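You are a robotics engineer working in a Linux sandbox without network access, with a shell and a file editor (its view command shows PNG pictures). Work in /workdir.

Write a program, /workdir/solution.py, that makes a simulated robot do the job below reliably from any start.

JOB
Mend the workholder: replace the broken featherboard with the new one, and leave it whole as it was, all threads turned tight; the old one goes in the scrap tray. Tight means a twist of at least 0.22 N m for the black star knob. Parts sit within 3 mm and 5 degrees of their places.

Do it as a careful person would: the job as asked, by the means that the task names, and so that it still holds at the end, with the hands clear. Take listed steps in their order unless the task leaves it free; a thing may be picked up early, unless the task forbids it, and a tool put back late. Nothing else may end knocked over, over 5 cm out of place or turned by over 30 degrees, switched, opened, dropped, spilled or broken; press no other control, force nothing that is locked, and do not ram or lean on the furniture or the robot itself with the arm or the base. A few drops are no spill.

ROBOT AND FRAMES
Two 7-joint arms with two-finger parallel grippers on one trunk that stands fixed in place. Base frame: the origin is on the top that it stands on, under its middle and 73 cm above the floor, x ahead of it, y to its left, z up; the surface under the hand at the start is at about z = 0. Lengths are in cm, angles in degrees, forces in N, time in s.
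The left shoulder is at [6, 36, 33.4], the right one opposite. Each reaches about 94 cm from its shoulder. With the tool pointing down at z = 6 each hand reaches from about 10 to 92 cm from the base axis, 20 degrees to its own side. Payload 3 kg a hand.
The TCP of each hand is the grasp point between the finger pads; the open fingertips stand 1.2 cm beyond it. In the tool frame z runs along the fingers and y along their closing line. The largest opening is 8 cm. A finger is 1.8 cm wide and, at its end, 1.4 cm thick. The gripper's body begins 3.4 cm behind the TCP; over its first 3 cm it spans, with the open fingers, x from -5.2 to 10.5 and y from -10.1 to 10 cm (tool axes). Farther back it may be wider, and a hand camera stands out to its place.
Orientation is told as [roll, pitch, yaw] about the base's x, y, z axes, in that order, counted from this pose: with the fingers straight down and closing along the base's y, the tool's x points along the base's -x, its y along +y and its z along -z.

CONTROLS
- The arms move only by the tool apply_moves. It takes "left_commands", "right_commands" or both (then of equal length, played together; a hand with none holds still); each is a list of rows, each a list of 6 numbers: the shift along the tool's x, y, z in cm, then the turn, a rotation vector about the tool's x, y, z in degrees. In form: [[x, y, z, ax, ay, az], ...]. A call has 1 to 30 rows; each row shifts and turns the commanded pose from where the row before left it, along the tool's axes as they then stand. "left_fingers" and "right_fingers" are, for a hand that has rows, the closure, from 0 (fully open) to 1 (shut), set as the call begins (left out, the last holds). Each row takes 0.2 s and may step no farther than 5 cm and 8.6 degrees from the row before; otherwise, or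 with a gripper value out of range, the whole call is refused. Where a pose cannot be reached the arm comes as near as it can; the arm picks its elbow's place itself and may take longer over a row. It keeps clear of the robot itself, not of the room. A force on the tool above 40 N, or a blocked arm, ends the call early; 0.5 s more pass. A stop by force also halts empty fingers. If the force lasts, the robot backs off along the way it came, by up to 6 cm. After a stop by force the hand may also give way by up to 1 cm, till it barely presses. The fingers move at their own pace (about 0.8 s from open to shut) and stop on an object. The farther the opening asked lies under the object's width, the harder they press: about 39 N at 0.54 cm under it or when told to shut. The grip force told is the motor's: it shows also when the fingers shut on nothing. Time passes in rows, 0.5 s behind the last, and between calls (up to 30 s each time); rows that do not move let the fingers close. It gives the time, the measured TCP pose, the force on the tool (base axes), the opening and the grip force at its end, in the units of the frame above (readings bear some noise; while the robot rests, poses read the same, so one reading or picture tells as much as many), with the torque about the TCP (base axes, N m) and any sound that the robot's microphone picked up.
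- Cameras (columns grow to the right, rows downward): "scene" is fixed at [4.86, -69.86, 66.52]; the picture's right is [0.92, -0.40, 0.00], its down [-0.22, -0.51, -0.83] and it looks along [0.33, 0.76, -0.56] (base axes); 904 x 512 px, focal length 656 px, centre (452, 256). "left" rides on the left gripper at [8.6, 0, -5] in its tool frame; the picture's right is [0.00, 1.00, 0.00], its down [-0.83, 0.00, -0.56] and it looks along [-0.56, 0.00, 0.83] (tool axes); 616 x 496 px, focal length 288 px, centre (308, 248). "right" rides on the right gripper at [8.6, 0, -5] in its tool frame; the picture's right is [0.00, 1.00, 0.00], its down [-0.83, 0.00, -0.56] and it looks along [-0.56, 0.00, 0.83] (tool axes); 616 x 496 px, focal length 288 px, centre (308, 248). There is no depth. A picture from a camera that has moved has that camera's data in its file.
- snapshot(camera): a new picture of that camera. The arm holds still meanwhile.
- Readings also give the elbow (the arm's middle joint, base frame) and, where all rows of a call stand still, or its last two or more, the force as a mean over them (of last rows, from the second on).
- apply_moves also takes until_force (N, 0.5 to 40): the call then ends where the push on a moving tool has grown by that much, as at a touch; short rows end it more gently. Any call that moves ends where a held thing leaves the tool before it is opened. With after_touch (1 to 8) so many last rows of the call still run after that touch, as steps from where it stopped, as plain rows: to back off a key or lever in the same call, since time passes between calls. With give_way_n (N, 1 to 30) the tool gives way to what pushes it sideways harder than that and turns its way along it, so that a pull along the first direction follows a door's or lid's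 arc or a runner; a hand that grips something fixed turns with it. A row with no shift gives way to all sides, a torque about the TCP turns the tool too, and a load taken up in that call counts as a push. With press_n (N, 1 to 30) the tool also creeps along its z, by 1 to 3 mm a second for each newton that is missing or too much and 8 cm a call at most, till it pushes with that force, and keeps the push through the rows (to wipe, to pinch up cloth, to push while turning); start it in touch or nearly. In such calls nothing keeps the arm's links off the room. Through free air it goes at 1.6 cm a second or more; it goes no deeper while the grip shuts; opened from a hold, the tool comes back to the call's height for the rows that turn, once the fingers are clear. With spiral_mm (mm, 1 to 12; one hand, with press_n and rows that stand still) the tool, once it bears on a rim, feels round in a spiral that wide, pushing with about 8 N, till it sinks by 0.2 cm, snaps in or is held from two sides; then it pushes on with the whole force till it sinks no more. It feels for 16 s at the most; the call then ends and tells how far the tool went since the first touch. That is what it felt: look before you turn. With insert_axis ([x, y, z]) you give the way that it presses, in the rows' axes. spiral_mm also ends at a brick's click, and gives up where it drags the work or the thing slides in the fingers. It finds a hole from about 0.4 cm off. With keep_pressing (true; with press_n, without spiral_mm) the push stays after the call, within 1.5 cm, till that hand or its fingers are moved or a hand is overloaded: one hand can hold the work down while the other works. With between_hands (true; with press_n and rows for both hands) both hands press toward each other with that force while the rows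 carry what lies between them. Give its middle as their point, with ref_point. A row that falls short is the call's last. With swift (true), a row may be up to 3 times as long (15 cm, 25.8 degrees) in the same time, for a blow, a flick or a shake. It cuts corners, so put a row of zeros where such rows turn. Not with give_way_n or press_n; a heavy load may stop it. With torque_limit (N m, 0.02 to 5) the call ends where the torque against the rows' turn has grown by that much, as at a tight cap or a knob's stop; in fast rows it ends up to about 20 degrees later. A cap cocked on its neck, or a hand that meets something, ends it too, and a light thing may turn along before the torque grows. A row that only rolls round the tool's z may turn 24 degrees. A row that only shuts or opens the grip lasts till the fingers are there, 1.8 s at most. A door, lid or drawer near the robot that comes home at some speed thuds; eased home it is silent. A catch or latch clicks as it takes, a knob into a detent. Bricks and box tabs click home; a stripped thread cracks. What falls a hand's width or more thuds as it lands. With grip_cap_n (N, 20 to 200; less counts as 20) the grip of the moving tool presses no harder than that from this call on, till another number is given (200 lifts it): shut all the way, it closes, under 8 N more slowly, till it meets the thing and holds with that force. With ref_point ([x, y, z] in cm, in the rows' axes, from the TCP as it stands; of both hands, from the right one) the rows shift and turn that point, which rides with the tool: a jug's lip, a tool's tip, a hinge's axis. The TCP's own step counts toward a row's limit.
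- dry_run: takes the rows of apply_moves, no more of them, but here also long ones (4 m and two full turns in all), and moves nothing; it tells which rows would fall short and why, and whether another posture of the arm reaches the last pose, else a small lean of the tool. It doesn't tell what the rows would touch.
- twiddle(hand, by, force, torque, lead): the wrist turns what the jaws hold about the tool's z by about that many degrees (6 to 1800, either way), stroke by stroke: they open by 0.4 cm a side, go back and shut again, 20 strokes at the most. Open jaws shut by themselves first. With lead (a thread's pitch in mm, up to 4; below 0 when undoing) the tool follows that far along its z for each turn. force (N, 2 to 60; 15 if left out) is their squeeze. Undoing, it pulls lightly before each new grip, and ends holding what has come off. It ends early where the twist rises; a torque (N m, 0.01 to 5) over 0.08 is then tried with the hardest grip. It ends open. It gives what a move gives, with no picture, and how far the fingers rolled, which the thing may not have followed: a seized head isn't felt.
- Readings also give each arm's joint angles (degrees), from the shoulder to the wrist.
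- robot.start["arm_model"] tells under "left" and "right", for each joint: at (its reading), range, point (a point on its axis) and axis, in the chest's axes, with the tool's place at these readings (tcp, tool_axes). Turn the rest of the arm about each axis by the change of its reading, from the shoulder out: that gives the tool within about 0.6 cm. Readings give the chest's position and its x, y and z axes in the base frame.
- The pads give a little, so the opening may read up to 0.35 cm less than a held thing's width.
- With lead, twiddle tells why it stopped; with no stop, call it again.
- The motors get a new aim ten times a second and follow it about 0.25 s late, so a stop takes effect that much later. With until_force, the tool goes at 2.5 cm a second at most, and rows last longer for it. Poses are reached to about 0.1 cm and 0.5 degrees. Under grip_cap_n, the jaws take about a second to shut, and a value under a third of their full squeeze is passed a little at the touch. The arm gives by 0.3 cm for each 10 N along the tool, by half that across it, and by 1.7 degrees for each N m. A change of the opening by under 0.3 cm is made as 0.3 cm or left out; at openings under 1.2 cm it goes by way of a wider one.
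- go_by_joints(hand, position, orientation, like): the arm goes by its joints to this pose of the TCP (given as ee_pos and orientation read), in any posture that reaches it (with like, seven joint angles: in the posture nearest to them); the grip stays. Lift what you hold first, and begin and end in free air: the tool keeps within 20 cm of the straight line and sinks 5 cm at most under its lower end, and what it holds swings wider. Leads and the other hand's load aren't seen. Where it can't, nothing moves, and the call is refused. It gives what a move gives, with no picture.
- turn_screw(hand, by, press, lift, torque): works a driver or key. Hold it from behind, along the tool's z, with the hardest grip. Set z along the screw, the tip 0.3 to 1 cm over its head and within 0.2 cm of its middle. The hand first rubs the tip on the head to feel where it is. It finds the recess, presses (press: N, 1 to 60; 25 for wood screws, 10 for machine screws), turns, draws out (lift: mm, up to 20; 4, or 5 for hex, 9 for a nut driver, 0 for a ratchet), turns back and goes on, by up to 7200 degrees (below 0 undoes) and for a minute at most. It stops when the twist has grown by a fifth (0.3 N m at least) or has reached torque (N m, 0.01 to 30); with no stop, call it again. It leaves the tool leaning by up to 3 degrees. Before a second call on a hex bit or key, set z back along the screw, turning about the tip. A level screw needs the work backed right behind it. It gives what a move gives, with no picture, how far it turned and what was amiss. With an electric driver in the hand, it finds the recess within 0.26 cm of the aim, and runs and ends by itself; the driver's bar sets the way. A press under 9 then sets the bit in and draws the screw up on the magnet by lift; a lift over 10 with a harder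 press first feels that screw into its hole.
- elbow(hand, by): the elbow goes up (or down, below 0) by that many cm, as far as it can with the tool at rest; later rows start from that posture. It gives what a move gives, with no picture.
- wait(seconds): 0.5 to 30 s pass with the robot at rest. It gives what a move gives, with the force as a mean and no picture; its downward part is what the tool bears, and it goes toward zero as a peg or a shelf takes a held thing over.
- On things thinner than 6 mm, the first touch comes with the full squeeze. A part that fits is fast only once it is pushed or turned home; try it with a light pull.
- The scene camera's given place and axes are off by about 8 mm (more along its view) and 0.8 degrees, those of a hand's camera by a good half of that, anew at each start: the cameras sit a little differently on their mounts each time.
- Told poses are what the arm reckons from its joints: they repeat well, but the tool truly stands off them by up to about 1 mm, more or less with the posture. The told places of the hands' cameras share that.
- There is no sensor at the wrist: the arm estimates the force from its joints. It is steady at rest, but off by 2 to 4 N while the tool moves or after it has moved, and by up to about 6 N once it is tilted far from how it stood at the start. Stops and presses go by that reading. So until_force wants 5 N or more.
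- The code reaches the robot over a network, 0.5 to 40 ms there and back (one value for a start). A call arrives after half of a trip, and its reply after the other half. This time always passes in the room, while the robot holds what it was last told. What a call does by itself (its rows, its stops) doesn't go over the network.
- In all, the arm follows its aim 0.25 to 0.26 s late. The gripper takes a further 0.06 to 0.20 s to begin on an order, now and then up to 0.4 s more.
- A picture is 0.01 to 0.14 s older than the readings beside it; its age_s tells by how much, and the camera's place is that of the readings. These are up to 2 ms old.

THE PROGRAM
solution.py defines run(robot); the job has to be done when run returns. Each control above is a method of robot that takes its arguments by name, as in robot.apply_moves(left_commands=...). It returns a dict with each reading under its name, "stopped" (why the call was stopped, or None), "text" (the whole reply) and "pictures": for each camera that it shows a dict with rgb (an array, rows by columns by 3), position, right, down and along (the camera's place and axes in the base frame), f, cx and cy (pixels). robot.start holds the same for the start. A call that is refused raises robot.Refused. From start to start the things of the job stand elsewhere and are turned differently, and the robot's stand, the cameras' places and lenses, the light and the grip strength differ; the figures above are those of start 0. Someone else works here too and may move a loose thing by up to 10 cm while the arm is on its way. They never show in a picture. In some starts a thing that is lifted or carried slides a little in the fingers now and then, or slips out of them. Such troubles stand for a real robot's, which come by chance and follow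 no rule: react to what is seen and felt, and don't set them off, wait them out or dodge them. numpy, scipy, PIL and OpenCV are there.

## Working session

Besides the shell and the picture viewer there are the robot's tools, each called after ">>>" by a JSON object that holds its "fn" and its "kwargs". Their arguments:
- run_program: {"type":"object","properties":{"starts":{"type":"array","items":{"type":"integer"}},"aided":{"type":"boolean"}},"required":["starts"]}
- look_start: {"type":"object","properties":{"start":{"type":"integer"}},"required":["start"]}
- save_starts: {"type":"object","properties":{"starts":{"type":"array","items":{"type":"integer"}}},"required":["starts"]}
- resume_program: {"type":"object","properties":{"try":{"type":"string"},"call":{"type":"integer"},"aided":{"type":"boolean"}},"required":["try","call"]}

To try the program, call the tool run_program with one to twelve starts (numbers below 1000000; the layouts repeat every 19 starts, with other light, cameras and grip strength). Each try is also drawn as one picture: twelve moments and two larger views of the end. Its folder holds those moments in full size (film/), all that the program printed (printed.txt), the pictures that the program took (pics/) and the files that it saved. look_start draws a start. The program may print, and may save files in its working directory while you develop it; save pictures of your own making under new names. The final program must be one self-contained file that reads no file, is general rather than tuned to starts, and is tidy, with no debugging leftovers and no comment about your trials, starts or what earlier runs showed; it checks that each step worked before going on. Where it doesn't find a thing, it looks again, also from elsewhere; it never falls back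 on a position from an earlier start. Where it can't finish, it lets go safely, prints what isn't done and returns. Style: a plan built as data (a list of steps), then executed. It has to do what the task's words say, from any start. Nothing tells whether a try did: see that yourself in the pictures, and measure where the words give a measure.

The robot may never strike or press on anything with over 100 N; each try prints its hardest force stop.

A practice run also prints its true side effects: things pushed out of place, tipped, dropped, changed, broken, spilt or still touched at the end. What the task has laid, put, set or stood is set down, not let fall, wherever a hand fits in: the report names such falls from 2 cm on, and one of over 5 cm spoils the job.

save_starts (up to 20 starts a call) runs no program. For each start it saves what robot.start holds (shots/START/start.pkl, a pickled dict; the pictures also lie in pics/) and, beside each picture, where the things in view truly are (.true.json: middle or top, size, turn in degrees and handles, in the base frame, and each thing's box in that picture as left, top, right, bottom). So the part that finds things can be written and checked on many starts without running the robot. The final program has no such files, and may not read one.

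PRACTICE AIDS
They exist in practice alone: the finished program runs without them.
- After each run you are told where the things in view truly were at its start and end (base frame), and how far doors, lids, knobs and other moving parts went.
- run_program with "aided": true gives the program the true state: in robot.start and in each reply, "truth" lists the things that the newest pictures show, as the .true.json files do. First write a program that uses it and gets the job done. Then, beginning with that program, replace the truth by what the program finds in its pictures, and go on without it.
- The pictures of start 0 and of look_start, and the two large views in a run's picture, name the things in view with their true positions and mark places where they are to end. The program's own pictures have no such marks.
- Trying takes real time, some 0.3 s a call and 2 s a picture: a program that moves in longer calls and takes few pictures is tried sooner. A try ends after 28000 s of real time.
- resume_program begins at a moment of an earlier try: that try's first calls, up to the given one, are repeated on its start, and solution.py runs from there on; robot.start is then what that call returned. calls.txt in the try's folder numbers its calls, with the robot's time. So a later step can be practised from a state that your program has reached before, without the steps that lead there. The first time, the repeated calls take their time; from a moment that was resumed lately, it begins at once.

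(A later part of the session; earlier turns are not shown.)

```bash
cd /workdir; cat dev/src/e_job.py
```

```text
# ---------------------------------------------------------------- doing the job

FOUND = 0.55         # the rating from which a thing counts as seen
SURE = 0.75          # from which no second look is needed
FAINT = 0.48         # and from which a find is worth a try when there is no better one
AT_ITS_PLACE = 0.25  # how much the colour counts where a thing is expected
STROKE = 240.0       # the turn of one stroke on a knob
TIGHT = 0.5          # N m asked for at the wrist, well above the least that counts as tight
ATTEMPTS = 8
LOOKOUTS = ((0, 0, 22), (35, 0, 22), (0, 70, 5), (0, -70, 5), (0, 0, 0), (35, -70, 5))   # swing, roll and tilt


class Job:
    """The steps of the plan, and the moves that they are made of."""

    def __init__(self, robot):
        self.robot = robot
        self.arms = [Arm(robot, side) for side in ("left", "right")]
        self.scene = Scene(self.arms)
        self.setbacks = 0   # how often the present step has failed

    # ---- moving about

    def move(self, arm, goal):
        """Takes a hand up, across and down through free air."""
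        start, legs = self.scene.crossing(arm, goal)
        if start[2, 3] > arm.aim[2, 3]:
            self.steer(arm, start, 3)
        for end, joints in legs:
            stopped = arm.swing(end, joints)
            self.check_grip(arm)
            if stopped or arm.settle() > 1:
                arm.balked.append(goal)
                raise Trouble(f"the {arm.side} hand did not arrive")
        if end[2, 3] > goal[2, 3]:
            self.steer(arm, goal, 3)

    def rest(self, arm):
        if length(step_between(arm.aim, arm.lookout())) > 3:
            self.move(arm, arm.lookout())

    def travel(self, arm, goal):
        """Moves a hand, with the other one out of the way."""
        for other in self.arms:
            if other is not arm:
                self.rest(other)
        if length(step_between(arm.aim, goal)) > 1.5:
            self.move(arm, goal)

    def steer(self, arm, goal, stride=2.0):
        """Goes straight to a pose where nothing is expected to be in the way, and corrects any miss."""
        for _ in range(2):
            stopped = arm.glide(goal, stride)
            self.check_grip(arm)
            if stopped:
                raise Trouble(f"the {arm.side} hand was stopped")
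            if arm.settle() < SLOP:
                return

    def feel(self, arm, goal, stride, force):
        """Goes straight to a pose, ready to stop at a touch; tells whether there was one."""
        stopped = arm.glide(goal, stride, until_force=force)
        self.check_grip(arm)
        return bool(stopped)

    def lift(self, arm):
        self.steer(arm, hovering(arm.aim), 1.2 if arm.part else 2.5)

    def back_off(self, arm, play=PLAY):
        """Opens the fingers a little and takes them away, slanted ones first along their length."""
        arm.fingers(arm.opening + play)
        if lean(arm.aim) < 170:
            self.steer(arm, arm.aim @ pose(z=-9 * length(arm.aim[:2, 2])))
        self.lift(arm)

    def check_grip(self, arm):
        """Notes a part that has left the fingers as lying right under them."""
        part = arm.part
        if part and ("left the tool" in (arm.reply["stopped"] or "") or arm.opening < arm.pinch - 0.8):
            frame = arm.tool @ arm.grasp
            frame = pose(*frame[:2, 3], 0, heading(frame[:, 0]))
            part.frame, part.dropped, arm.part = shifted(frame, z=-self.scene.fall(part, frame)), True, None
            raise Trouble(f"the {part.name} left the fingers")

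    # ---- looking

    def view_of(self, arm, thing, wish):
        """A view of a thing from near the wished pose, or None if the arm can get none."""
        viewpoint = self.scene.viewpoint(arm, thing, wish)[1]
        if viewpoint is None:
            return None
        self.travel(arm, viewpoint)
        return arm.look(self.scene.blocks(thing))

    @staticmethod
    def over(arm, thing, height, turn=0.0):
        """The pose of a hand right over a thing, turned from the middle of its range."""
        return arm.tool_at(*arm.polar(thing.middle), height, MIDDLE_ROLL + turn)

    def watcher(self, thing):
        """The arm that can best look at a thing."""
        return min(self.arms, key=lambda arm: 5 * (not arm.calibrated)
                   + self.scene.viewpoint(arm, thing, self.over(arm, thing, 24))[0])

    def find_on_studs(self, views, part, height):
        """The part's best pose on its studs, and its rating; near the given height it is taken to be there."""
        seat, kind = self.scene.seat(part), part.kind
        spins = span(30, 5) if kind is KNOB else (0, 180) if kind.period == 360 else (0,)
        guesses = around(seat, [0], [0], np.arange(0, STUD_TOP - seat[2, 3] + 0.2, 0.2), [0], [0], spins)
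        tilt, swing = 3 * (kind.size > 5), 3 * (kind is KNOB)
        frame, score = search(views, kind, guesses, (0.12, 0.12, 0.12, 0, 0, swing),
                              (0.1, 0.1, 0.5, tilt, tilt, 1 + swing), AT_ITS_PLACE)
        if abs(frame[2, 3] - height) < 0.5:
            yaw = heading(frame[:, 0])
            frame = pose(*seat[:2, 3], height, yaw - wrapped(yaw - heading(seat[:, 0]), 180) * (kind is not KNOB))
        return frame, score * (apart(frame, seat) < 0.6)

    def sight(self, arm, thing, wish):
        """Looks at a thing from near the wished pose, and tells whether it is still where it was."""
        view, before = self.view_of(arm, thing, wish), thing.frame
        if view is None:
            raise Trouble(f"no view of the {thing.name}")
        if thing.on_studs:
            frame, score = self.find_on_studs([view], thing, before[2, 3])
        else:
            spin = (span(30, 5) if thing.kind is KNOB else span(3, 1.5)) * (thing.kind is not WASHER)
            guesses = around(before, span(1.2, 0.3), span(1.2, 0.3), [0], [0], [0], np.unique(spin))
            swing = 5 * (thing.kind is not WASHER)
            frame, score = search([view], thing.kind, guesses, (0.2, 0.2, 0, 0, 0, swing / 2.5),
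                                  (1, 1, 0, 0, 0, swing), AT_ITS_PLACE)
            rests = [pose(z=height) for height in {0.0, round(before[2, 3], 1)}]
            moved, better = lying_about([view], thing.kind, before[:3, 3], 13, self.scene.barred(thing), rests)
            if better > score + 0.07 and apart(moved, frame) > 0.5:
                frame, score = moved, better
        if score < FOUND:
            self.hunt(thing)
            return False
        self.scene.locate(thing, frame)
        return apart(frame, before) < 2 and abs(frame[2, 3] - before[2, 3]) < 0.3

    def look_round(self, part, *radii):
        """Looks from three sides for a part that may lie anyhow; notes its likeliest pose and gives the rating."""
        scene, arm = self.scene, self.watcher(part)
        self.attune(arm)
        wishes = [self.over(arm, part, 24, turn) @ pose(5) for turn in (-100, 0, 100)]
        views = [view for view in (self.view_of(arm, part, wish) for wish in wishes) if view]
        if not views:
            return 0.0
        frame = refine(views, part.kind.shape, part.frame, (1, 1, 0, 0, 0, 5))[0]
        finds = [] if part.on_studs else [(frame, rating(views, part.kind, frame[None])[0] - 0.03)]
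        part.on_studs = False
        for radius in radii:
            ground = scene.ground_for(part, radius)
            finds.append(fallen(views, part.kind, ground, part.middle, radius, scene.barred(part)))
            if finds[-1][1] > SURE:
                break
        frame, score = max(finds, key=lambda find: find[1])
        if apart(part.frame, scene.plate.frame) < 25:
            threaded, as_good = self.find_on_studs(views, part, part.seat[2, 3])
            if as_good > max(score - 0.08, FOUND):
                frame, score, part.on_studs = threaded, as_good, True
        if score > FAINT - 0.08:
            scene.locate(part, frame)
        return score

    def hunt(self, thing):
        """Looks for a thing that is not at its place: round about first, then all over the table."""
        if not isinstance(thing, Part):
            return self.survey([thing])
        last, score = thing.frame, self.look_round(thing, 11, 26)
        if score > SURE and apart(thing.frame, last) < 9:
            return
        best = (min(score, FOUND), thing.frame)
        try:
            while True:
                best = max(best, (self.look_round(thing, 5), thing.frame), key=lambda find: find[0])
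                thing.ghosts += (thing.middle,)
                if best[0] > FOUND or len(thing.ghosts) > 3 or self.scan([thing], thing.kind.rests):
                    break
        finally:
            thing.frame, thing.ghosts = best[1], ()
        if best[0] < FAINT:
            raise Trouble(f"the {thing.name} is not found")

    def scan(self, things, rests=(np.eye(4),)):
        """Looks for things from high above, from more and more places; gives those that were not found."""
        scene, views, finds = self.scene, [], {thing: [] for thing in things}
        for number, lookout in enumerate(LOOKOUTS):
            for arm in [self.holder] if self.holder else self.arms:
                self.travel(arm, arm.lookout(*lookout))
                views.append(arm.look())
            for thing in list(finds):
                for view in views:
                    view.veil(view.own + scene.blocks(thing))
                nearby = number < 2 and scene.plate.frame is not None
                area = (scene.plate.middle, 45) if nearby else (np.array([40.0, 0, 0]), 85)
                finds[thing] += [lying_about([view], thing.kind, *area, scene.barred(thing), rests)
                                 for view in views[-2:]]
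                scores = [borne_out(views, thing.kind, *find) for find in finds[thing]]
                if max(scores) > 0.78 - 0.03 * number:
                    scene.locate(thing, finds.pop(thing)[int(np.argmax(scores))][0])
                elif thing is scene.plate:
                    break
            if not finds:
                break
        return list(finds)

    def survey(self, things=None):
        """Finds the things on the table; only the leaflet can be done without."""
        scene = self.scene
        missing = self.scan(things or (scene.plate, scene.leaflet, scene.tray, scene.parts["new featherboard"]))
        if missing and missing != [scene.leaflet]:
            raise Trouble(f"the {missing[0].name} is nowhere to be seen")

    def calibrate(self, arm, thing):
        """Measures how the camera sits on the hand, and with that the thing, from views all round it."""
        whole = thing is self.scene.plate and self.scene.in_place(self.scene.parts["orange featherboard"])
        kind = ASSEMBLY if whole else thing.kind
        views, alone = [], []
        for turn, aside in ((90, 7), (90, -7), (0, 0), (-90, -7), (-90, 7)):
            view = self.view_of(arm, thing, self.over(arm, thing, 19, turn) @ pose(-2, aside))
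            if view:
                guesses = around(thing.frame, span(2, 0.5), span(2, 0.5), span(1.8, 0.6), [0], [0], [0])
                frame, score = search([view], kind, guesses, (0.3, 0.3, 0.4, 0.6, 0.6, 1.5), (1, 1, 1, 1, 1, 2), 0)
                if score > FOUND:
                    views.append(view)
                    alone.append(frame)
        if len(views) < 4:
            raise Trouble(f"too few good views of the {thing.name}")
        frame = thing.frame @ twists(np.mean([step_between(thing.frame, one) for one in alone], 0) * (1, 1, 0, 0, 0, 1))
        mount = twists(np.mean([step_between(view.camera, frame @ inverse(one) @ view.camera)
                                for view, one in zip(views, alone)], 0))
        for view in views:
            view.camera = view.camera @ mount
        for reaches in ((8, 6, 4, 3, 2), (2, 2, 2)):
            self.scene.locate(thing, frame)
            for view in views:
                view.veil(view.own + self.scene.blocks(thing))
            frame, correction = refine(views, kind.shape, frame, (1, 1, 0, 0, 0, 3), reaches,
                                       (0.6, 0.6, 1, 0.7, 0.7, 0.7))
            mount = mount @ correction
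        if min(edge_match([view], kind, frame[None])[0] for view in views) < FOUND:
            raise Trouble(f"the views of the {thing.name} do not agree")
        self.scene.locate(thing, frame)
        arm.mount, arm.calibrated = arm.mount @ mount, True
        if thing is self.scene.plate:
            self.scene.measurer = arm

    def remeasure(self, arm, view):
        """Corrects the workholder's place by a view that shows enough of it."""
        plate = self.scene.plate
        if view and view.share_seen(PLATE, plate.frame) > 0.15:
            self.scene.locate(plate, refine([view], PLATE.shape, plate.frame, (0.2, 0.2, 0, 0, 0, 0.3), (5, 3, 2, 2))[0])
            self.scene.measurer = arm

    def attune(self, arm, for_studs=False):
        """Makes an arm ready for fine work, by the workholder or else by a long part in its reach."""
        scene = self.scene
        if not arm.calibrated:
            things = [scene.plate] + [part for part in scene.parts.values()
                                      if not part.on_studs and part.kind.size > 5 and lean(part.frame) < LEVEL]
            thing = min(things, key=lambda thing: max(abs(arm.polar(thing.middle)[0] - 46), 22))
            if thing is not scene.plate:
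                view = self.view_of(arm, thing, self.over(arm, thing, 30))
                if view:
                    frame, score = lying_about([view], thing.kind, thing.frame[:3, 3], 13, scene.barred(thing))
                    scene.locate(thing, frame if score > FOUND else thing.frame)
            self.calibrate(arm, thing)
        if for_studs and arm is not scene.measurer:
            self.remeasure(arm, self.view_of(arm, scene.plate, self.over(arm, scene.plate, 17)))

    def look_in_hand(self, arm):
        """Measures how the held part sits in the fingers, and the workholder if that lies below."""
        view, kind = arm.look(with_part=False), arm.part.kind
        camera, view.camera = view.camera, inverse(view.tool) @ view.camera
        best = (0.0, None)
        for slide, swing in ((1.25, 9 * (kind.size > 5)), (3.0, 45)):
            along = span(slide + 7 * (kind.size > 5), 0.25)
            guesses = around(arm.grasp, along, [0], np.arange(-0.5, slide, 0.25), [0], span(swing, 3), [0])
            tilt = min(swing, 1)
            grasp, score = search([view], kind, guesses, (0.15, 0.05, 0.15, 0.5 * tilt, 2 * tilt, 0.5),
                                  (0.5, 0.1, 0.5, tilt, 4 * tilt, 1), colour=0)
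            best = (score, grasp) if score > best[0] + 0.08 else best
            if best[0] > 0.62:
                break
        if best[0] < 0.45:
            raise Trouble(f"the {arm.part.name} does not sit in the fingers as it should")
        arm.grasp, view.camera = best[1], camera
        if apart(view.tool, self.scene.plate.frame) < 8:
< truncated lines 292-353 >
...arm, part)
        from_studs, part.on_studs, part.dropped = part.on_studs, False, False
        arm.part, arm.grasp = part, inverse(arm.tool) @ part.frame
        if from_studs and self.feel(arm, hovering(arm.aim), 0.5, 25):
            raise Trouble(f"the {part.name} does not come off the studs")
        if not from_studs:
            self.lift(arm)
        return arm

    def let_go(self, arm, play=PLAY):
        part, frame = arm.part, arm.tool @ arm.grasp
        if self.scene.fall(part, frame) > 3.5:
            raise Trouble(f"nothing bears the {part.name}")
        part.frame, arm.part = frame, None
        self.back_off(arm, play)

    def bring_over(self, arm, target, places):
        """Carries the held part to above the best of the places, and looks how it is held; gives that place."""
        for measured in (False, True):
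            place = self.scene.berth(arm, arm.part, arm.grasp, target, places)[1]
            if place is None:
                raise Trouble(f"the {arm.part.name} cannot go to the {target} as it is held")
            if not measured or np.linalg.norm(step_between(hovering(place @ inverse(arm.grasp)), arm.aim)) > 6:
                self.travel(arm, hovering(place @ inverse(arm.grasp)))
            if not measured:
                plate = self.scene.plate.frame
                self.look_in_hand(arm)
                drift = self.scene.plate.frame @ inverse(plate) if target == "studs" else np.eye(4)
                places = by_cost((cost + np.abs(frame - place).sum(), drift @ frame) for cost, frame in places)
        return place

    def set_down(self, arm, target, places):
        """Lowers the held part on to one of the places till it touches, and lets go."""
        part = arm.part
        place = self.bring_over(arm, target, places)
        tool, leaning = place @ inverse(arm.grasp), LEVEL < lean(place) < 180 - LEVEL
        self.scene.doubtful.append(block(circle(3, *place[:2, 3], 8), 0, 9))
        self.steer(arm, hovering(tool))
        self.steer(arm, shifted(tool, z=3.5), 1.5)
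        blocked = self.feel(arm, shifted(tool, z=0.8), 0.5, 9) and arm.tool[2, 3] > tool[2, 3] + 1.1
        if (blocked or not self.feel(arm, shifted(tool, z=-1.0), 0.2, 6)) and not leaning:
            raise Trouble(f"the {part.name} did not come to rest where it should")
        self.scene.doubtful.pop()
        self.let_go(arm, TRAY_PLAY if target == "tray" else PLAY)
        part.frame = shifted(place, z=-self.scene.fall(part, place))
        if leaning:
            self.hunt(part)

    def unload(self, arm):
        """Feels the held part down on to a free place, however it sits in the fingers, and lets go."""
        part, frame = arm.part, arm.tool @ arm.grasp
        rest = shifted(frame, *-frame[:2, 3], -part.kind.shape.points(frame)[:, 2].min())
        place = self.scene.berth(arm, part, arm.grasp, "table", self.scene.places(part, "table", rest))[1]
        if place is not None and self.setbacks < ATTEMPTS - 2:
            self.travel(arm, hovering(place @ inverse(arm.grasp)))
        for force in (7, 12):
            if self.scene.fall(part, arm.tool @ arm.grasp) > 0.4:
                self.feel(arm, shifted(arm.aim, z=-arm.aim[2, 3]), 0.3, force)
        self.let_go(arm)

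    def slide_on(self, arm):
        """Lowers the held part over the studs; a knob only on to the stud's tip."""
        part = arm.part
        places = self.scene.places(part, "studs")
        if part.kind is KNOB:
            wound_back = MIDDLE_ROLL + arm.sense * 0.4 * STROKE
            places = by_cost((abs(arm.joints_for(frame @ inverse(arm.grasp))[6] - wound_back) / 10, frame)
                             for _, frame in places)
        place = self.bring_over(arm, "studs", places)
        seat = place @ inverse(arm.grasp)
        tip = shifted(seat, z=STUD_TOP - place[2, 3])
        self.steer(arm, hovering(tip))
        self.steer(arm, shifted(tip, z=0.9), 0.8)
        drift = 0.7 * (arm.aim - arm.tool)[:2, 3]
        self.feel(arm, shifted(tip, *drift, 0.4), 0.2, 8)
        self.feel(arm, shifted(arm.aim, z=-1.2), 0.15, 8)
        sunk = tip[2, 3] - arm.tool[2, 3]
        if (sunk < -0.05 or self.setbacks % 2) if part.kind is KNOB else sunk < 0.5:
            arm.press(8, spiral_mm=4)
            self.check_grip(arm)
        if part.kind is KNOB:
            return
        if arm.tool[2, 3] > tip[2, 3] - 0.5:
            raise Trouble(f"the {part.name} did not go over the studs")
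        depth = max(seat[2, 3] - 0.2, LOWEST_OVER_STUDS)
        if arm.tool[2, 3] > depth + 0.3:
            self.feel(arm, shifted(arm.aim, z=depth - arm.aim[2, 3]), 0.4, 14)
        if arm.tool[2, 3] > max(seat[2, 3] + 0.8, 5.1):
            arm.press(10, give_way_n=3)

    # ---- the knobs

    def wind(self, arm, knob, yaw, per_row=24.0, threaded=True, press=None, **options):
        """Turns the hand about the knob's stud, following its thread; gives why it stopped."""
        start, count = arm.aim, max(int(np.ceil(abs(yaw) / per_row - 1e-6)), 1)
        axis = self.scene.seat(knob)[:3, 3]
        lead = PITCH / 360 * threaded
        path = [turned(start, axis, turn, turn * lead) for turn in np.linspace(0, yaw, count + 1)[1:]]
        stopped = arm.press(press, path) if press else arm.follow(path, **options)
        if threaded:
            done = yaw if not stopped else yaw / 2 + wrapped(heading(arm.tool[:, 0]) - heading(start[:, 0]) - yaw / 2)
            knob.frame = turned(knob.frame, axis, done, done * lead)
        return stopped

    @staticmethod
    def turn_left(arm, way):
        """The yaw that is left to the end of a stroke, anticlockwise (way 1) or clockwise (way -1)."""
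        return arm.sense * (MIDDLE_ROLL - arm.joints[6]) + way * STROKE / 2

    def regrip(self, arm, knob, way):
        """Lets go of a knob on its stud, turns back, and takes it again across its flats."""
        arm.fingers(5.2)
        arm.settle()
        yaw = heading(-arm.aim[:, 0])
        yaw += wrapped(heading(knob.frame[:, 0]) - yaw, 60)
        back = -way * 60 * np.floor(-way * self.turn_left(arm, -way) / 60 + 0.4)
        centred, halfway, ready = (pose(*knob.frame[:3, 3], yaw + share * back) @ pose(z=knob.hold) @ DOWN
                                   for share in (0, 0.5, 1))
        path = line_to(arm.aim, centred, 1) + line_to(centred, halfway, 1, 24) + line_to(halfway, ready, 1, 24)
        if arm.follow(path) or (arm.settle() > SLOP and arm.glide(ready)):
            raise Trouble(f"the hand is not free round the {knob.name}")
        self.grip(arm, knob)
        across_points = arm.pinch > 4.05
        knob.frame = pose(*knob.frame[:3, 3], heading(arm.aim[:, 0]) + 30 * across_points)

    def on_thread(self, arm):
        """Pulls lightly at the held knob, and tells whether the thread holds it."""
        start, height = arm.aim, arm.tool[2, 3]
        if self.feel(arm, shifted(start, z=0.7), 0.15, 8) and arm.tool[2, 3] < height + 0.3:
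            arm.glide(start)
            return True
        return False

    def unscrew(self, arm, knob):
        for _ in range(16):
            self.regrip(arm, knob, 1)
            if self.wind(arm, knob, self.turn_left(arm, 1)):
                raise Trouble(f"the {knob.name} is stuck")
            if knob.frame[2, 3] > STUD_TOP - 0.45:
                grasp = inverse(arm.tool) @ knob.frame
                if not self.on_thread(arm):
                    knob.frame = arm.tool @ grasp
                    return
        raise Trouble(f"the {knob.name} does not come off")

    def start_thread(self, arm, knob):
        """Turns the held knob on the stud's tip, and makes sure that the thread has taken it."""
        self.wind(arm, knob, self.turn_left(arm, -1), 8, threaded=False, press=5)
        self.check_grip(arm)
        if not self.on_thread(arm):
            raise Trouble(f"the thread did not take the {knob.name}")
        knob.frame = pose(*self.scene.seat(knob)[:2, 3], STUD_TOP - 0.22, heading((arm.tool @ arm.grasp)[:, 0]))
        arm.part, knob.on_studs = None, True

    def screw_down(self, arm, knob):
        """Runs a started knob down its stud till it bears on the washer."""
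        for _ in range(16):
            self.regrip(arm, knob, -1)
            near = knob.frame[2, 3] < knob.seat[2, 3] + 0.3 or self.setbacks
            per_row, torque = (10, 0.35) if near else (24, 0.6)
            if "torque" in self.wind(arm, knob, self.turn_left(arm, -1), per_row, torque_limit=torque):
                return
            knob.frame[2, 3] = max(knob.frame[2, 3], knob.seat[2, 3])
        raise Trouble(f"the {knob.name} does not come to bear")

    def twist_tight(self, arm, knob):
        for _ in range(4):
            self.regrip(arm, knob, -1)
            stopped = arm.call("twiddle", by=480, force=30, lead=10 * PITCH, torque=TIGHT)
            if "rose to the torque" in stopped:
                arm.fingers(5.2)
                self.lift(arm)
                return
            knob.frame = pose(*knob.frame[:2, 3], max(arm.tool[2, 3] - knob.hold, knob.seat[2, 3]),
                              heading(arm.tool[:, 0]))
        raise Trouble(f"the {knob.name} does not get tight")

    # ---- the steps

    def measure_workholder(self):
        scene = self.scene
        holds = [scene.holds(part, part.frame, True) for part in scene.parts.values() if part.on_studs]
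        costs = [sum(min([hold.cost for hold in some if hold.arm is arm], default=NO_WAY) for some in holds)
                 for arm in self.arms]
        self.calibrate(self.arms[int(np.argmin(costs))], scene.plate)

    def make_sure_of(self, part):
        arm = self.watcher(part)
        self.sight(arm, part, self.over(arm, part, 24))

    def share_out_table(self):
        self.scene.reserve([part for part in self.scene.parts.values() if part.on_studs and part.kind is not OLD_BOARD])

    @property
    def holder(self):
        """The arm that holds a part, if any."""
        return next((arm for arm in self.arms if arm.part), None)

    def carry(self, part, target):
        """Gets a part into a hand that can take it to its target, by way of the table if need be; gives the arm."""
        for _ in range(6):
            arm = self.holder or self.take(part, target)
            if not arm.stopover:
                return arm
            self.set_down(arm, "table", arm.stopover)
        raise Trouble(f"the {part.name} does not get to the {target}")

    def to_lay_again(self, part):
        """Whether a part that fell into its place is still to be taken up and set down properly."""
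        return part.dropped and self.setbacks < 3 and bool(self.scene.holds(part, part.frame, part.on_studs))

    def put_aside(self, part):
        for _ in range(6):
            if not self.holder and self.scene.lies_ready(part):
                return
            arm = self.holder or self.take(part, "table")
            self.set_down(arm, "table", arm.stopover or self.scene.places(part, "table"))
            if lean(part.frame) < LEVEL:
                return
        raise Trouble(f"the {part.name} does not get to lie flat")

    def scrap(self, part):
        scene, tray = self.scene, self.scene.tray
        if self.holder or not scene.in_tray(part) or self.to_lay_again(part):
            arm = self.carry(part, "tray")
            self.sight(arm, tray, pose(*tray.frame[:2, 3], 18, heading(tray.frame[:, 0])) @ DOWN)
            self.set_down(arm, "tray", scene.places(part, "tray"))
        arm = min(self.arms, key=lambda arm: 20 * (not arm.calibrated) + apart(arm.aim, part.frame))
        self.sight(arm, tray, self.over(arm, tray, 18))
        self.sight(arm, part, arm.aim)
        if not scene.in_tray(part):
            raise Trouble(f"the {part.name} is not in the tray")

    def fit(self, part):
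        if not self.scene.in_place(part) or self.to_lay_again(part):
            arm = self.carry(part, "studs")
            self.slide_on(arm)
            self.let_go(arm)
            part.frame, part.on_studs = self.scene.seat(part), True
            self.sight(arm, part, arm.aim)
        if not self.scene.in_place(part):
            raise Trouble(f"the {part.name} is not in its place")

    def screw_on(self, knob):
        if knob.on_studs:
            arm = self.approach(knob, "studs")
        else:
            arm = self.carry(knob, "studs")
            self.slide_on(arm)
            self.start_thread(arm, knob)
        self.screw_down(arm, knob)
        self.twist_tight(arm, knob)
        knob.frame = self.scene.seat(knob)
        self.sight(arm, knob, arm.aim)
        if not self.scene.in_place(knob):
            raise Trouble(f"the {knob.name} is not in its place")

    def empty_hands(self):
        if self.holder:
            self.unload(self.holder)

    def withdraw(self):
        for arm in self.arms:
            self.rest(arm)

    def recover(self, part=None):
        """Brings the hands up into free air, and finds out what has become of the part."""
        for arm in self.arms:
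            if arm.aim[2, 3] > HOVER - 0.5:
                continue
            if not arm.part:
                self.back_off(arm)
            elif self.feel(arm, hovering(arm.aim), 0.4, 25):
                self.let_go(arm)
        if part and self.setbacks % 2 == 0:
            self.empty_hands()
        if part and self.setbacks == 4:
            self.scan([self.scene.leaflet, self.scene.tray])
        if part and not self.holder:
            self.hunt(part)

    def attempt(self, action, *names):
        """Does a step, trying again after trouble; gives the last trouble if it never worked."""
        parts = [self.scene.parts[name] for name in names]
        for self.setbacks in range(ATTEMPTS):
            try:
                if self.setbacks:
                    self.recover(*parts)
                getattr(self, action)(*parts)
                return None
            except (Trouble, ValueError, self.robot.Refused) as error:
                trouble = error
        return trouble


PLAN = [
    ("survey",),
    ("measure_workholder",),
    ("make_sure_of", "new featherboard"),
    ("share_out_table",),
    ("put_aside", "rear knob"),
    ("put_aside", "front knob"),
    ("put_aside", "rear washer"),
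    ("put_aside", "front washer"),
    ("put_aside", "orange featherboard"),
    ("put_aside", "spacer"),
    ("scrap", "broken featherboard"),
    ("fit", "new featherboard"),
    ("fit", "spacer"),
    ("fit", "orange featherboard"),
    ("fit", "front washer"),
    ("fit", "rear washer"),
    ("screw_on", "front knob"),
    ("screw_on", "rear knob"),
    ("withdraw",),
]


def run(robot):
    job = Job(robot)
    for number, step in enumerate(PLAN):
        trouble = job.attempt(*step)
        if trouble:
            job.attempt("empty_hands")
            job.attempt("withdraw")
            print(f"Stopped: {trouble}. Not done:", "; ".join(" ".join(rest) for rest in PLAN[number:]))
            return
    print("The workholder is mended.")
```

```bash
cd /workdir; sed -n 288,356p dev/src/e_job.py
```

```text
        if best[0] < 0.45:
            raise Trouble(f"the {arm.part.name} does not sit in the fingers as it should")
        arm.grasp, view.camera = best[1], camera
        if apart(view.tool, self.scene.plate.frame) < 8:
            self.remeasure(arm, view.veil(arm.in_the_way(view.tool) + self.scene.blocks(self.scene.plate)))

    # ---- taking and putting

    def drag_clear(self, part):
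        """Slides a part that the fingers cannot get round into the open, under their tips."""
        haul = None if part.on_studs else self.scene.haul(part)
        if haul is None:
            raise Trouble(f"there is no way to take the {part.name}")
        arm, tool, shift = haul
        self.attune(arm)
        arm.fingers(0)
        self.travel(arm, hovering(tool))
        self.steer(arm, shifted(tool, z=2.5), 1.5)
        if self.feel(arm, shifted(tool, z=-1), 0.3, 6):
            arm.press(5, [arm.aim] * 5 + line_to(arm.aim, shifted(arm.aim, *shift * 1.15), 0.2))
            part.frame = shifted(part.frame, *shift)
        self.lift(arm)
        self.hunt(part)

    def approach(self, part, target):
        """Puts open fingers round a part, ready for the way to its target; gives the arm."""
        for _ in range(5):
            hold, stopover = self.scene.route(part, target)
            if hold is None:
                self.drag_clear(part)
                continue
            arm, arm.stopover = hold.arm, stopover
            self.attune(arm, part.on_studs or (target == "studs" and not stopover))
            if lean(part.frame) > LEVEL or self.sight(arm, part, hovering(part.frame @ inverse(hold.grasp))):
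                break
        else:
            raise Trouble(f"the {part.name} is not where it was")
        tool = part.frame @ inverse(hold.grasp)
        if part.on_studs:
            tool[2, 3] = max(tool[2, 3], LOWEST_OVER_STUDS)
        points = part.kind.shape.points(inverse(tool) @ part.frame)
        top = points[np.abs(points[:, 0]) < 1.5, 2].min()
        near = tool @ pose(z=min(top - 2, (5 - tool[2, 3]) / tool[2, 2], -0.5))
        arm.fingers(part.width(hold.grasp) + PLAY)
        self.travel(arm, hovering(near))
        self.steer(arm, near, 1.5)
        if self.feel(arm, tool, 0.4, 9) and np.linalg.norm((arm.tool - tool)[:3, 3]) > 0.35:
            arm.balked.append(tool)
            raise Trouble(f"something is in the way of the {part.name}")
        return arm

    @staticmethod
    def grip(arm, part):
        width = part.width(inverse(arm.aim) @ part.frame)
        arm.fingers(0)
        arm.pinch = arm.opening
        if not -0.6 < arm.pinch - width < (0.6 if part.kind is KNOB else 0.15):
            raise Trouble(f"the fingers did not get the {part.name}, or not it alone")

    def take(self, part, target):
        """Picks a part up for the way to its target; gives the arm."""
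        arm = self.approach(part, target)
        if part.on_studs and part.kind is KNOB:
            self.unscrew(arm, part)
        else:
            self.grip(arm, part)
        from_studs, part.on_studs, part.dropped = part.on_studs, False, False
        arm.part, arm.grasp = part, inverse(arm.tool) @ part.frame
        if from_studs and self.feel(arm, hovering(arm.aim), 0.5, 25):
```

```bash
cd /workdir; cat dev/src/d_scene.py
```

```text
# ---------------------------------------------------------------- the things of the job

HOVER = 13.5               # height of the TCP between moves, clear of the whole stack
LOWEST_OVER_STUDS = 3.97   # any lower, and the gripper's body meets the studs
LEVEL = 4.0                # the lean up to which a part lies level
PLAY = 1.3                 # how much wider than a part the open fingers stand
TRAY_PLAY = 0.7            # and how much between the walls of the tray
NO_WAY = 100.0             # the cost of what cannot be done

STUD_BLOCKS = [block(rectangle(x - 0.8, x + 0.8, -0.8, 0.8), 0, STUD_TOP) for x in STUDS]
FULL_STACK = [block(rectangle(-6.5, 13.4, -2.7, 2.7), 0, 6.6), block(rectangle(-6.2, 6.2, -2.2, 2.2), 0, 10.1)]
WALLS = [block(rectangle(-200, -57, -200, 200), 0, 100), block(rectangle(-200, 200, 38, 200), 0, 100)]
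TABLE = [block(circle(300, count=4), -50, 0)]


@dataclass(eq=False)
class Thing:
    """Something on the table, with its pose as last seen."""
    name: str
    kind: Kind
    frame: np.ndarray = None
    on_studs: bool = False
    ghosts: tuple = ()        # places where it has just been looked for in vain

    @property
    def middle(self):
        return placed(self.frame, self.kind.middle)

    def blocks(self):
        return [] if self.frame is None else blocks_at(self.frame, self.kind.shape.blocks)


@dataclass(eq=False)
class Part(Thing):
    """A part of the workholder, and how the fingers take it."""
    seat: np.ndarray = None   # its place in the workholder's frame
    waist: float = 0.0        # height of the middle of the gripped faces
    hold: float = 0.0         # height of the TCP in the plain grip
    turns: int = 2            # how many ways round it can be gripped
    shifts: tuple = (0.0,)    # where along its x it can be gripped
    fussy: bool = False       # whether it goes on the studs only in a plain grip
    berth: np.ndarray = None  # the place on the table that is kept free for it
    dropped: bool = False     # whether it came to its place by a fall

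    def width(self, grasp):
        return float(np.ptp(self.kind.shape.points(grasp)[:, 1]))

    @cached_property
    def grips(self):
        """The poses that the tool can have in the part's frame, and their costs: 0 for a plain grip."""
        pinches = [(0.0, pose(yaw=360 * turn / self.turns)) for turn in range(self.turns)]
        if self.kind is KNOB:
            pinches += [(1.5, frame @ pose(yaw=30)) for _, frame in pinches]
        elif self.kind is not WASHER:
            pinches += [(1.5, frame @ pose(roll=90)) for _, frame in pinches]
        tilts = [(0.01 * abs(tilt), pose(pitch=180 + tilt)) for tilt in range(-180, 180, 15)]
        depths = [(3 * abs(back), pose(z=self.waist - self.hold - back)) for back in (0, 0.3, 0.65, 1, -0.6)]
        spots = [(0.4 * abs(x), pose(x, z=self.waist)) for x in self.shifts]
        ways = list(itertools.product(spots, pinches, tilts, depths))
        return (np.array([np.linalg.multi_dot([frame for _, frame in way]) for way in ways]),
                np.array([sum(cost for cost, _ in way) for way in ways]))


@dataclass(eq=False)
class Hold:
    """A way to take a part: with which arm, and the part's pose in its tool's axes."""
    cost: float
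    arm: Arm
    grasp: np.ndarray
    plain: bool


def make_parts():
    board = dict(waist=0.7, shifts=(0.0, 2.0, 4.0, 7.0, -2.0, -4.0))
    parts = [
        Part("broken featherboard", OLD_BOARD, seat=pose(z=1.8), hold=1.75, **board),
        Part("new featherboard", NEW_BOARD, seat=pose(z=1.8), hold=1.75, fussy=True, **board),
        Part("spacer", SPACER, seat=pose(z=3.2), waist=1.0, hold=1.6, shifts=(0.0, 3.0, -3.0)),
        Part("orange featherboard", ORANGE_BOARD, seat=pose(z=5.2), hold=1.4, **board),
    ]
    for end, x in zip(("rear", "front"), STUDS):
        parts.append(Part(f"{end} washer", WASHER, seat=pose(x, z=6.6), waist=0.4, hold=1.35, turns=24))
        parts.append(Part(f"{end} knob", KNOB, seat=pose(x, z=7.4), waist=2.05, hold=2.2, turns=6, fussy=True))
    for part in parts:
        part.on_studs = part.kind is not NEW_BOARD
    return {part.name: part for part in parts}


def hovering(tool):
    return shifted(tool, z=max(HOVER - tool[2, 3], 2.0))


def by_cost(options):
    return sorted(options, key=lambda option: option[0])


def cheapest(options, extra):
    """The option for which its own cost, listed with it in rising order, plus extra is least."""
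    best = (NO_WAY, None)
    for cost, option in options:
        if cost >= best[0]:
            break
        best = min(best, (cost + extra(option), option), key=lambda pair: pair[0])
    return best


class Scene:
    """Where everything is, and where the hands can go."""

    def __init__(self, arms):
        self.arms = arms
        self.plate = Thing("workholder", PLATE)
        self.leaflet = Thing("leaflet", LEAFLET)
        self.tray = Thing("scrap tray", TRAY)
        self.parts = make_parts()
        self.doubtful = []     # blocks where setting down has not worked
        self.measurer = None   # the arm that last measured the workholder; the arms disagree a little

    def seat(self, part):
        return self.plate.frame @ part.seat

    def locate(self, thing, frame):
        """Notes where a thing is; what is on the studs goes with the workholder."""
        if thing is self.plate:
            for part in self.parts.values():
                if part.on_studs:
                    part.frame = frame @ (part.seat if part.frame is None else inverse(thing.frame) @ part.frame)
        elif thing.kind.period == 180 and thing.frame is not None and frame[:, 0] @ thing.frame[:, 0] < 0:
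            frame = frame @ pose(yaw=180)
        thing.frame = frame

    def in_place(self, part):
        wrong_way = part.kind.period == 360 and part.frame[:, 0] @ self.plate.frame[:, 0] < 0
        return part.on_studs and part.frame[2, 3] < part.seat[2, 3] + 0.3 and not wrong_way

    def in_tray(self, part):
        points = part.kind.shape.points(inverse(self.tray.frame) @ part.frame)
        return bool((np.abs(points) < (12.2, 5.7, 3.0)).all())

    def blocks(self, but=None, workholder=True):
        """The blocks of everything on the table, but for one thing and perhaps the workholder."""
        left_out = [but] + [arm.part for arm in self.arms]
        things = [self.leaflet, self.tray] + [part for part in self.parts.values() if workholder or not part.on_studs]
        blocks = [planes for thing in things if thing not in left_out for planes in thing.blocks()]
        if workholder and self.plate.frame is not None and but is not self.plate:
            blocks += self.plate.blocks() + blocks_at(self.plate.frame, STUD_BLOCKS)
        return blocks

    def barred(self, thing):
        """Blocks in which a thing's middle is not: its ghosts, the other things, and what is out of bounds."""
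        twins = [other.middle for other in self.parts.values() if other is not thing and other.frame is not None
                 and other.kind is thing.kind]
        columns = [block(circle(2.2, *place[:2], 8), -1, 100) for place in [*thing.ghosts, *twins]]
        return columns + self.bounds(None) + self.blocks(thing) * (thing is not self.tray)

    def ground_for(self, part, reach):
        """What a part can have come to lie on, with the places where it cannot be raised out of sight."""
        barred = self.bounds(None)
        if self.leaflet.frame is not None:
            barred += blocks_at(self.leaflet.frame, [block(rectangle(-20, 20, -8.5, 8.5), 0, 100)])
        return Ground(self.blocks(part) + barred, part.middle, reach + part.kind.size)

    def fall(self, part, frame):
        """How far the part would drop from this pose."""
        ground = Ground(self.blocks(part), frame[:3, 3], 15)
        return -float(ground.lift_for(part.kind.shape.points(frame)))

    def walls(self):
        return [] if self.plate.frame is None else blocks_at(self.plate.frame, WALLS)

    def robot(self, arm):
        """What of the robot itself an arm has to keep away from, or with no arm a part."""
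        blocks = [block(circle(5 if arm else 8, count=8), 0, 100)]
        for other in self.arms:
            blocks.append(block(circle(10.3, *other.shoulder[:2], 12), 0, 45))
            if arm and other is not arm:
                blocks.append(block(circle(12.5, *other.shoulder[:2], 12), 22, 70))
                blocks.append(block(circle(14, *other.lookout()[:2, 3], 8), 52, 100))
        return blocks

    def bounds(self, arm):
        return self.walls() + self.robot(arm)

    @staticmethod
    def hindrance(arm, tool, opening, blocks, give=0.0):
        """The cost of having the hand at a pose and on the way to it: 0 if easy, NO_WAY if it cannot be."""
        way = np.array([tool, hovering(tool), tool @ pose(z=-3)])
        strain = arm.strain(way[:2]).max()
        fingers = placed(tool, finger_points(opening))
        if strain > 1 or fingers[:, 2].min() < 0.1 - 2 * give:
            return NO_WAY
        body = placed_at_each(way, BODY).reshape(-1, 3)
        body_gap, finger_gap = min(clearance(body, blocks), body[:, 2].min()), clearance(fingers, blocks)
        if body_gap < 0.2 or finger_gap < 0.1 - give:
            return NO_WAY
        balked = sum(apart(failed, tool) < 3 and failed[:, 0] @ tool[:, 0] > 0.9 for failed in arm.balked)
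        return 4 * strain ** 2 + 2 * max(0, 2 - body_gap) + 6 * max(0, 0.6 - finger_gap) + 5 * balked

    def holds(self, part, frame, on_studs, margin=5.0):
        """The ways to take the part at frame that cost at most a margin more than the best, in order."""
        tools, odd = part.grips
        placings = frame @ tools
        slant, skew = 180 - lean(placings), np.degrees(np.arcsin(np.clip(np.abs(placings[:, 2, 1]), 0, 1)))
        backward = (part.kind.period == 360) & (tools[:, 0, 0] > 0)
        costs = odd + 0.14 * slant + 0.1 * skew + 0.7 * backward
        usable = (odd == 0) if on_studs else (slant < 53) & (skew < 12 + 2 * part.kind.size)
        others = self.blocks(part, not on_studs)
        blocks = {arm: others + self.bounds(arm) for arm in self.arms}
        holds, best = [], NO_WAY
        for i in sorted(np.flatnonzero(usable), key=costs.__getitem__):
            if costs[i] > best + margin:
                break
            grasp = inverse(tools[i])
            closing = placed(placings[i], finger_points(part.width(grasp) + 0.5))
            if clearance(placed(tools[i], BODY), part.kind.shape.blocks) < 0.3 or clearance(closing, others) < 0.1:
                continue
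            for arm in self.arms:
                cost = costs[i] + 2 * (not arm.calibrated) + 0.5 * (arm is not self.measurer)
                cost += self.hindrance(arm, placings[i], part.width(grasp) + PLAY, blocks[arm])
                if cost < NO_WAY:
                    holds.append(Hold(cost, arm, grasp, odd[i] == 0))
                    best = min(best, cost)
        return sorted(holds, key=lambda hold: hold.cost)

    def lies_ready(self, part):
        """Whether a part lies upright on the table, where it is easy to take."""
        flat = lean(part.frame) < LEVEL and part.frame[2, 3] < TRAY_FLOOR / 2
        return flat and any(hold.plain and hold.cost < 2 for hold in self.holds(part, part.frame, False, 2))

    def places(self, part, target, rest=np.eye(4)):
        """The poses at which the part may end on the studs, in the tray or on the table, with their costs."""
        if target == "studs":
            yaws = np.arange(0, 360, part.kind.period or 15)
            return [(2.0 * (part.kind is SPACER and yaw > 0), self.seat(part) @ pose(yaw=yaw)) for yaw in yaws]
        if target == "tray":
            return [(abs(x), self.tray.frame @ pose(x, yaw=yaw) @ pose(-part.kind.middle[0], z=TRAY_FLOOR) @ lying)
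                    for x in (0, 0.8, -0.8) for yaw in (0, 180) for lying in part.kind.rests[:2]]
        yaws = np.arange(0, 360, 30) if lean(rest) > LEVEL or part.kind.size > 5 else np.arange(0, 360, 60)
        spots = grid(span(42, 2) + 3, np.arange(-32, 25, 2), [0], [0], [0], yaws)
        spots = spots[length(spots[:, :2] - (3, 0)) < 43]
        frames = self.plate.frame @ twists(spots) @ rest
        in_reach = np.any([np.abs(arm.polar(frames[:, :3, 3])[0] - 53) < 22 for arm in self.arms], axis=0)
        points = placed_at_each(frames, part.kind.shape.edges[::7, 0])
        kept = [planes for other in self.parts.values() if other.on_studs and other is not part
                and other.berth is not None for planes in blocks_at(other.berth, other.kind.shape.blocks)]
        ground = Ground(self.blocks(part) + self.bounds(None) + self.doubtful + kept, self.plate.middle, 60, 0.6)
        room = ground.room_round(points)
        costs = (0.06 * length(spots[:, :2]) + 0.3 * np.abs(np.sin(np.radians(spots[:, 5])))
                 + 0.1 * np.maximum(spots[:, 1], 0) + 0.6 * np.maximum(5 + 7 * (lean(rest) > LEVEL) - room, 0))
        usable = in_reach & (room > 3) & (points[..., 0].min(1) > 8)
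        return [(costs[i], frames[i]) for i in np.argsort(costs) if usable[i]]

    def berth(self, arm, part, grasp, target, places):
        """The best of the places for a part held with this grasp: (cost, place)."""
        blocks = self.blocks(part, target != "studs") + self.bounds(arm)
        if target != "studs":
            blocks += blocks_at(self.plate.frame, FULL_STACK)
        opening = part.width(grasp) + (TRAY_PLAY if target == "tray" else PLAY)
        if not places:
            return NO_WAY, None
        costs, frames = (np.array(column) for column in zip(*places))
        tools = frames @ inverse(grasp)
        strain = arm.strain(tools)
        usable = np.flatnonzero((strain < 1) & (lean(tools) > 100))
        least = costs + 4 * strain ** 2
        cost, best = cheapest(((least[i], i) for i in usable[np.argsort(least[usable])]),
                              lambda i: costs[i] - least[i] + self.hindrance(arm, tools[i], opening, blocks, 0.4))
        return (cost, frames[best]) if cost < NO_WAY / 2 else (NO_WAY, None)

    def reserve(self, parts):
        """Keeps a place on the table for each part, so that the small ones leave room for the large."""
        for part in sorted(parts, key=lambda part: -part.kind.size):
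            places = self.places(part, "table")
            hold = self.direct(part, self.holds(part, part.frame, True), "table", places)[1]
            part.berth = hold and self.berth(hold.arm, part, hold.grasp, "table", places)[1]

    def direct(self, part, holds, target, places):
        """The best of the holds for taking the part straight to one of the places: (cost, hold)."""
        options = [(hold.cost, hold) for hold in holds if hold.plain or not (part.fussy and target == "studs")]
        return cheapest(options, lambda hold: self.berth(hold.arm, part, hold.grasp, target, places)[0])

    def route(self, part, target):
        """The hold to take the part with, and the places to put it down at on the way, if that is needed."""
        tipped = lean(part.frame)
        toppled = tipped > LEVEL and not part.on_studs
        if toppled and target != "tray":
            return self.righting(part)
        holds, places = self.holds(part, part.frame, part.on_studs), self.places(part, target)
        cost, hold = self.direct(part, holds, target, places)
        if target == "table" or cost < 7 + 5 * toppled:
            return hold, None
        if toppled and tipped < 180 - LEVEL:
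            return (hold, None) if hold else self.righting(part)

        def by_way_of(frame):
            first = self.direct(part, holds[:6], "table", [(0.0, frame)])[0]
            return first if first >= NO_WAY else first + self.direct(
                part, self.holds(part, frame, False, 1.5), target, places)[0]

        free = self.places(part, "table", part.kind.rests[int(tipped > 90)])
        longer, stopover = cheapest(free[:4500:23], by_way_of)
        if longer + 3 < cost:
            return self.direct(part, holds[:6], "table", [(0.0, stopover)])[1], [(0.0, stopover)]
        if hold:
            return hold, None
        nearer = by_cost((cost - 2 * frame[:, 0] @ places[0][1][:, 0] + 2, frame) for cost, frame in free
                         if apart(frame, part.frame) > 8 or frame[:, 0] @ part.frame[:, 0] < 0.9)
        return self.direct(part, holds, "table", nearer)[1], nearer

    def righting(self, part):
        """The hold and the places on the table that leave a toppled part most nearly upright."""
        kind = part.kind
        tools = np.array([pose(pitch=pitch, roll=roll) @ DOWN for pitch, roll in grid(span(75, 2.5), span(40, 5))])
        tools = tools[lean(tools) > 102]
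        body = placed_at_each(tools, BODY)[..., 2].min(1)
        options = []
        for hold in self.holds(part, part.frame, False, 20):
            frames = tools @ hold.grasp
            underside = placed_at_each(frames, kind.shape.edges[::3, 0])[..., 2].min(1)
            fingers = placed_at_each(tools, finger_points(part.width(hold.grasp) + PLAY))[..., 2].min(1)
            floor = np.minimum(underside, fingers)
            left = lean(frames) if 180 in kind.rolls else 90 - np.abs(90 - lean(frames))
            stage = np.searchsorted(kind.tips, left + 8)
            height = placed_at_each(frames, kind.middle[None])[:, 0, 2] - floor
            costs = (30 * stage + 0.15 * np.abs(left - np.unique(np.abs(kind.rolls))[stage]) + height
                     + 0.05 * (180 - lean(tools)) + 2 * np.maximum(2 + floor - body, 0))
            costs += NO_WAY * ((body < floor + 0.5) | (fingers < underside - 0.6) | ((stage > 0) & (height > 4)))
            for level in np.unique(stage[costs < NO_WAY]):
                best = np.where(stage == level, costs, NO_WAY).argmin()
                options.append((hold.cost + costs[best], (level, hold, shifted(frames[best], z=-floor[best]))))
        failures = np.zeros(len(kind.rolls))
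        for _, (level, hold, rest) in by_cost(options):
            if failures[level] < 10:
                places = [(cost, frame) for cost, frame in self.places(part, "table", shifted(rest, *-rest[:2, 3]))
                          if frame[:, 0] @ part.frame[:, 0] < 0.6]
                if self.berth(hold.arm, part, hold.grasp, "table", places)[1] is not None:
                    return hold, places
                failures[level] += 1
        return None, None

    def haul(self, part):
        """How to slide a hemmed-in part to where it can be taken: the arm, its pose on the part, and the shift."""
        middle, ground = part.middle, self.ground_for(part, 12)
        points = middle + (part.kind.shape.points(part.frame) - middle) * (0.85, 0.85, 1)
        top = Ground(part.blocks(), middle, 1).under(middle)
        blocks = {arm: self.blocks(part) + self.bounds(arm) for arm in self.arms}
        options = []
        for way, distance in grid(range(0, 360, 30), (1, 2, 4, 7, 10)):
            shift = distance * pose(yaw=way)[:3, 0]
            if ground.lift_for(points + np.linspace(0, shift, 12)[1:, None]).max() > 0.4:
                continue
            hands = [(arm, pose(*middle[:2], top + 1.2, yaw) @ DOWN) for arm in self.arms for yaw in range(0, 360, 30)]
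            costs = [sum(self.hindrance(arm, shifted(tool, *share * shift), 0, blocks[arm]) for share in (0, 1))
                     + 2 * (not arm.calibrated) for arm, tool in hands]
            options.append((0.25 * distance + min(costs), (*hands[int(np.argmin(costs))], shift)))

        def taking(option):
            holds = self.holds(part, shifted(part.frame, *option[2]), False, 0)
            return holds[0].cost if holds else NO_WAY

        return cheapest(by_cost(options), taking)[1]

    def viewpoint(self, arm, thing, wish):
        """A pose near the wished one from which the hand's camera sees the thing well: (cost, pose)."""
        hiding = self.blocks(thing, workholder=thing is not self.plate)
        blocks = self.blocks() + self.bounds(arm)
        points = thing.kind.shape.points(thing.frame)
        points = points[points[:, 2] > points[:, 2].mean() - 0.01][::3]
        aside = (0, 5, -5, 10, -10, 17, -17)
        moves = grid(aside, aside, (0, 6, 14), (0, 40, -40, 90, -90, 180))
        costs = 0.1 * np.linalg.norm(moves[:, :3], axis=1) + 0.01 * np.abs(moves[:, 3])
        options = ((costs[i], shifted(turned(wish, wish[:3, 3], moves[i, 3]), *moves[i, :3]))
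                   for i in np.argsort(costs))

        def extra(tool):
            cost = self.hindrance(arm, tool, arm.opening, blocks)
            return cost if cost >= NO_WAY else cost + 10 * max(0, 0.75 - arm.share_in_sight(tool, points, hiding))

        return cheapest(options, extra)

    def crossing(self, arm, goal):
        """The lowest clear way to a goal by the joints: the pose where it begins, and its legs as (pose, angles)."""
        groups = (self.blocks() + self.walls() + TABLE, self.robot(arm))
        points = np.vstack([BODY, finger_points(arm.opening)])
        if arm.part:
            points = np.vstack([points, arm.part.kind.shape.points(arm.grasp)])

        def gaps(tools):
            return np.array([clearance(placed_at_each(tools, points).reshape(-1, 3), blocks) for blocks in groups])

        wanted = np.minimum(gaps(np.array([arm.aim, goal])) - 0.3, (2, 0))
        options = []
        for arch, height in itertools.product((0, 15, 30), (0, HOVER, 17, 22, 30, 38)):
            start, end = (shifted(tool, z=max(height - tool[2, 3], 0)) for tool in (arm.aim, goal))
            first = arm.joints_for(start, arm.joints) if height > arm.aim[2, 3] else arm.joints
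            last = arm.joints_for(end)
            middle = (first + last) / 2 - (0, arch, 0, 0, 0, 0, 0)
            tools = arm.tools_at(np.vstack([np.linspace(first, middle, 20), np.linspace(middle, last, 20)]))
            if arch and arm.strain(tools[20]) > 0.5:
                continue
            shortfall = np.maximum(wanted - gaps(tools), 0) @ (4, 0.5)
            legs = [(tools[20], middle)] * (arch > 0) + [(end, last)]
            options.append((shortfall + 0.01 * height + 0.05 * arch, (start, legs)))
            if shortfall == 0:
                break
        return by_cost(options)[0][1]
```

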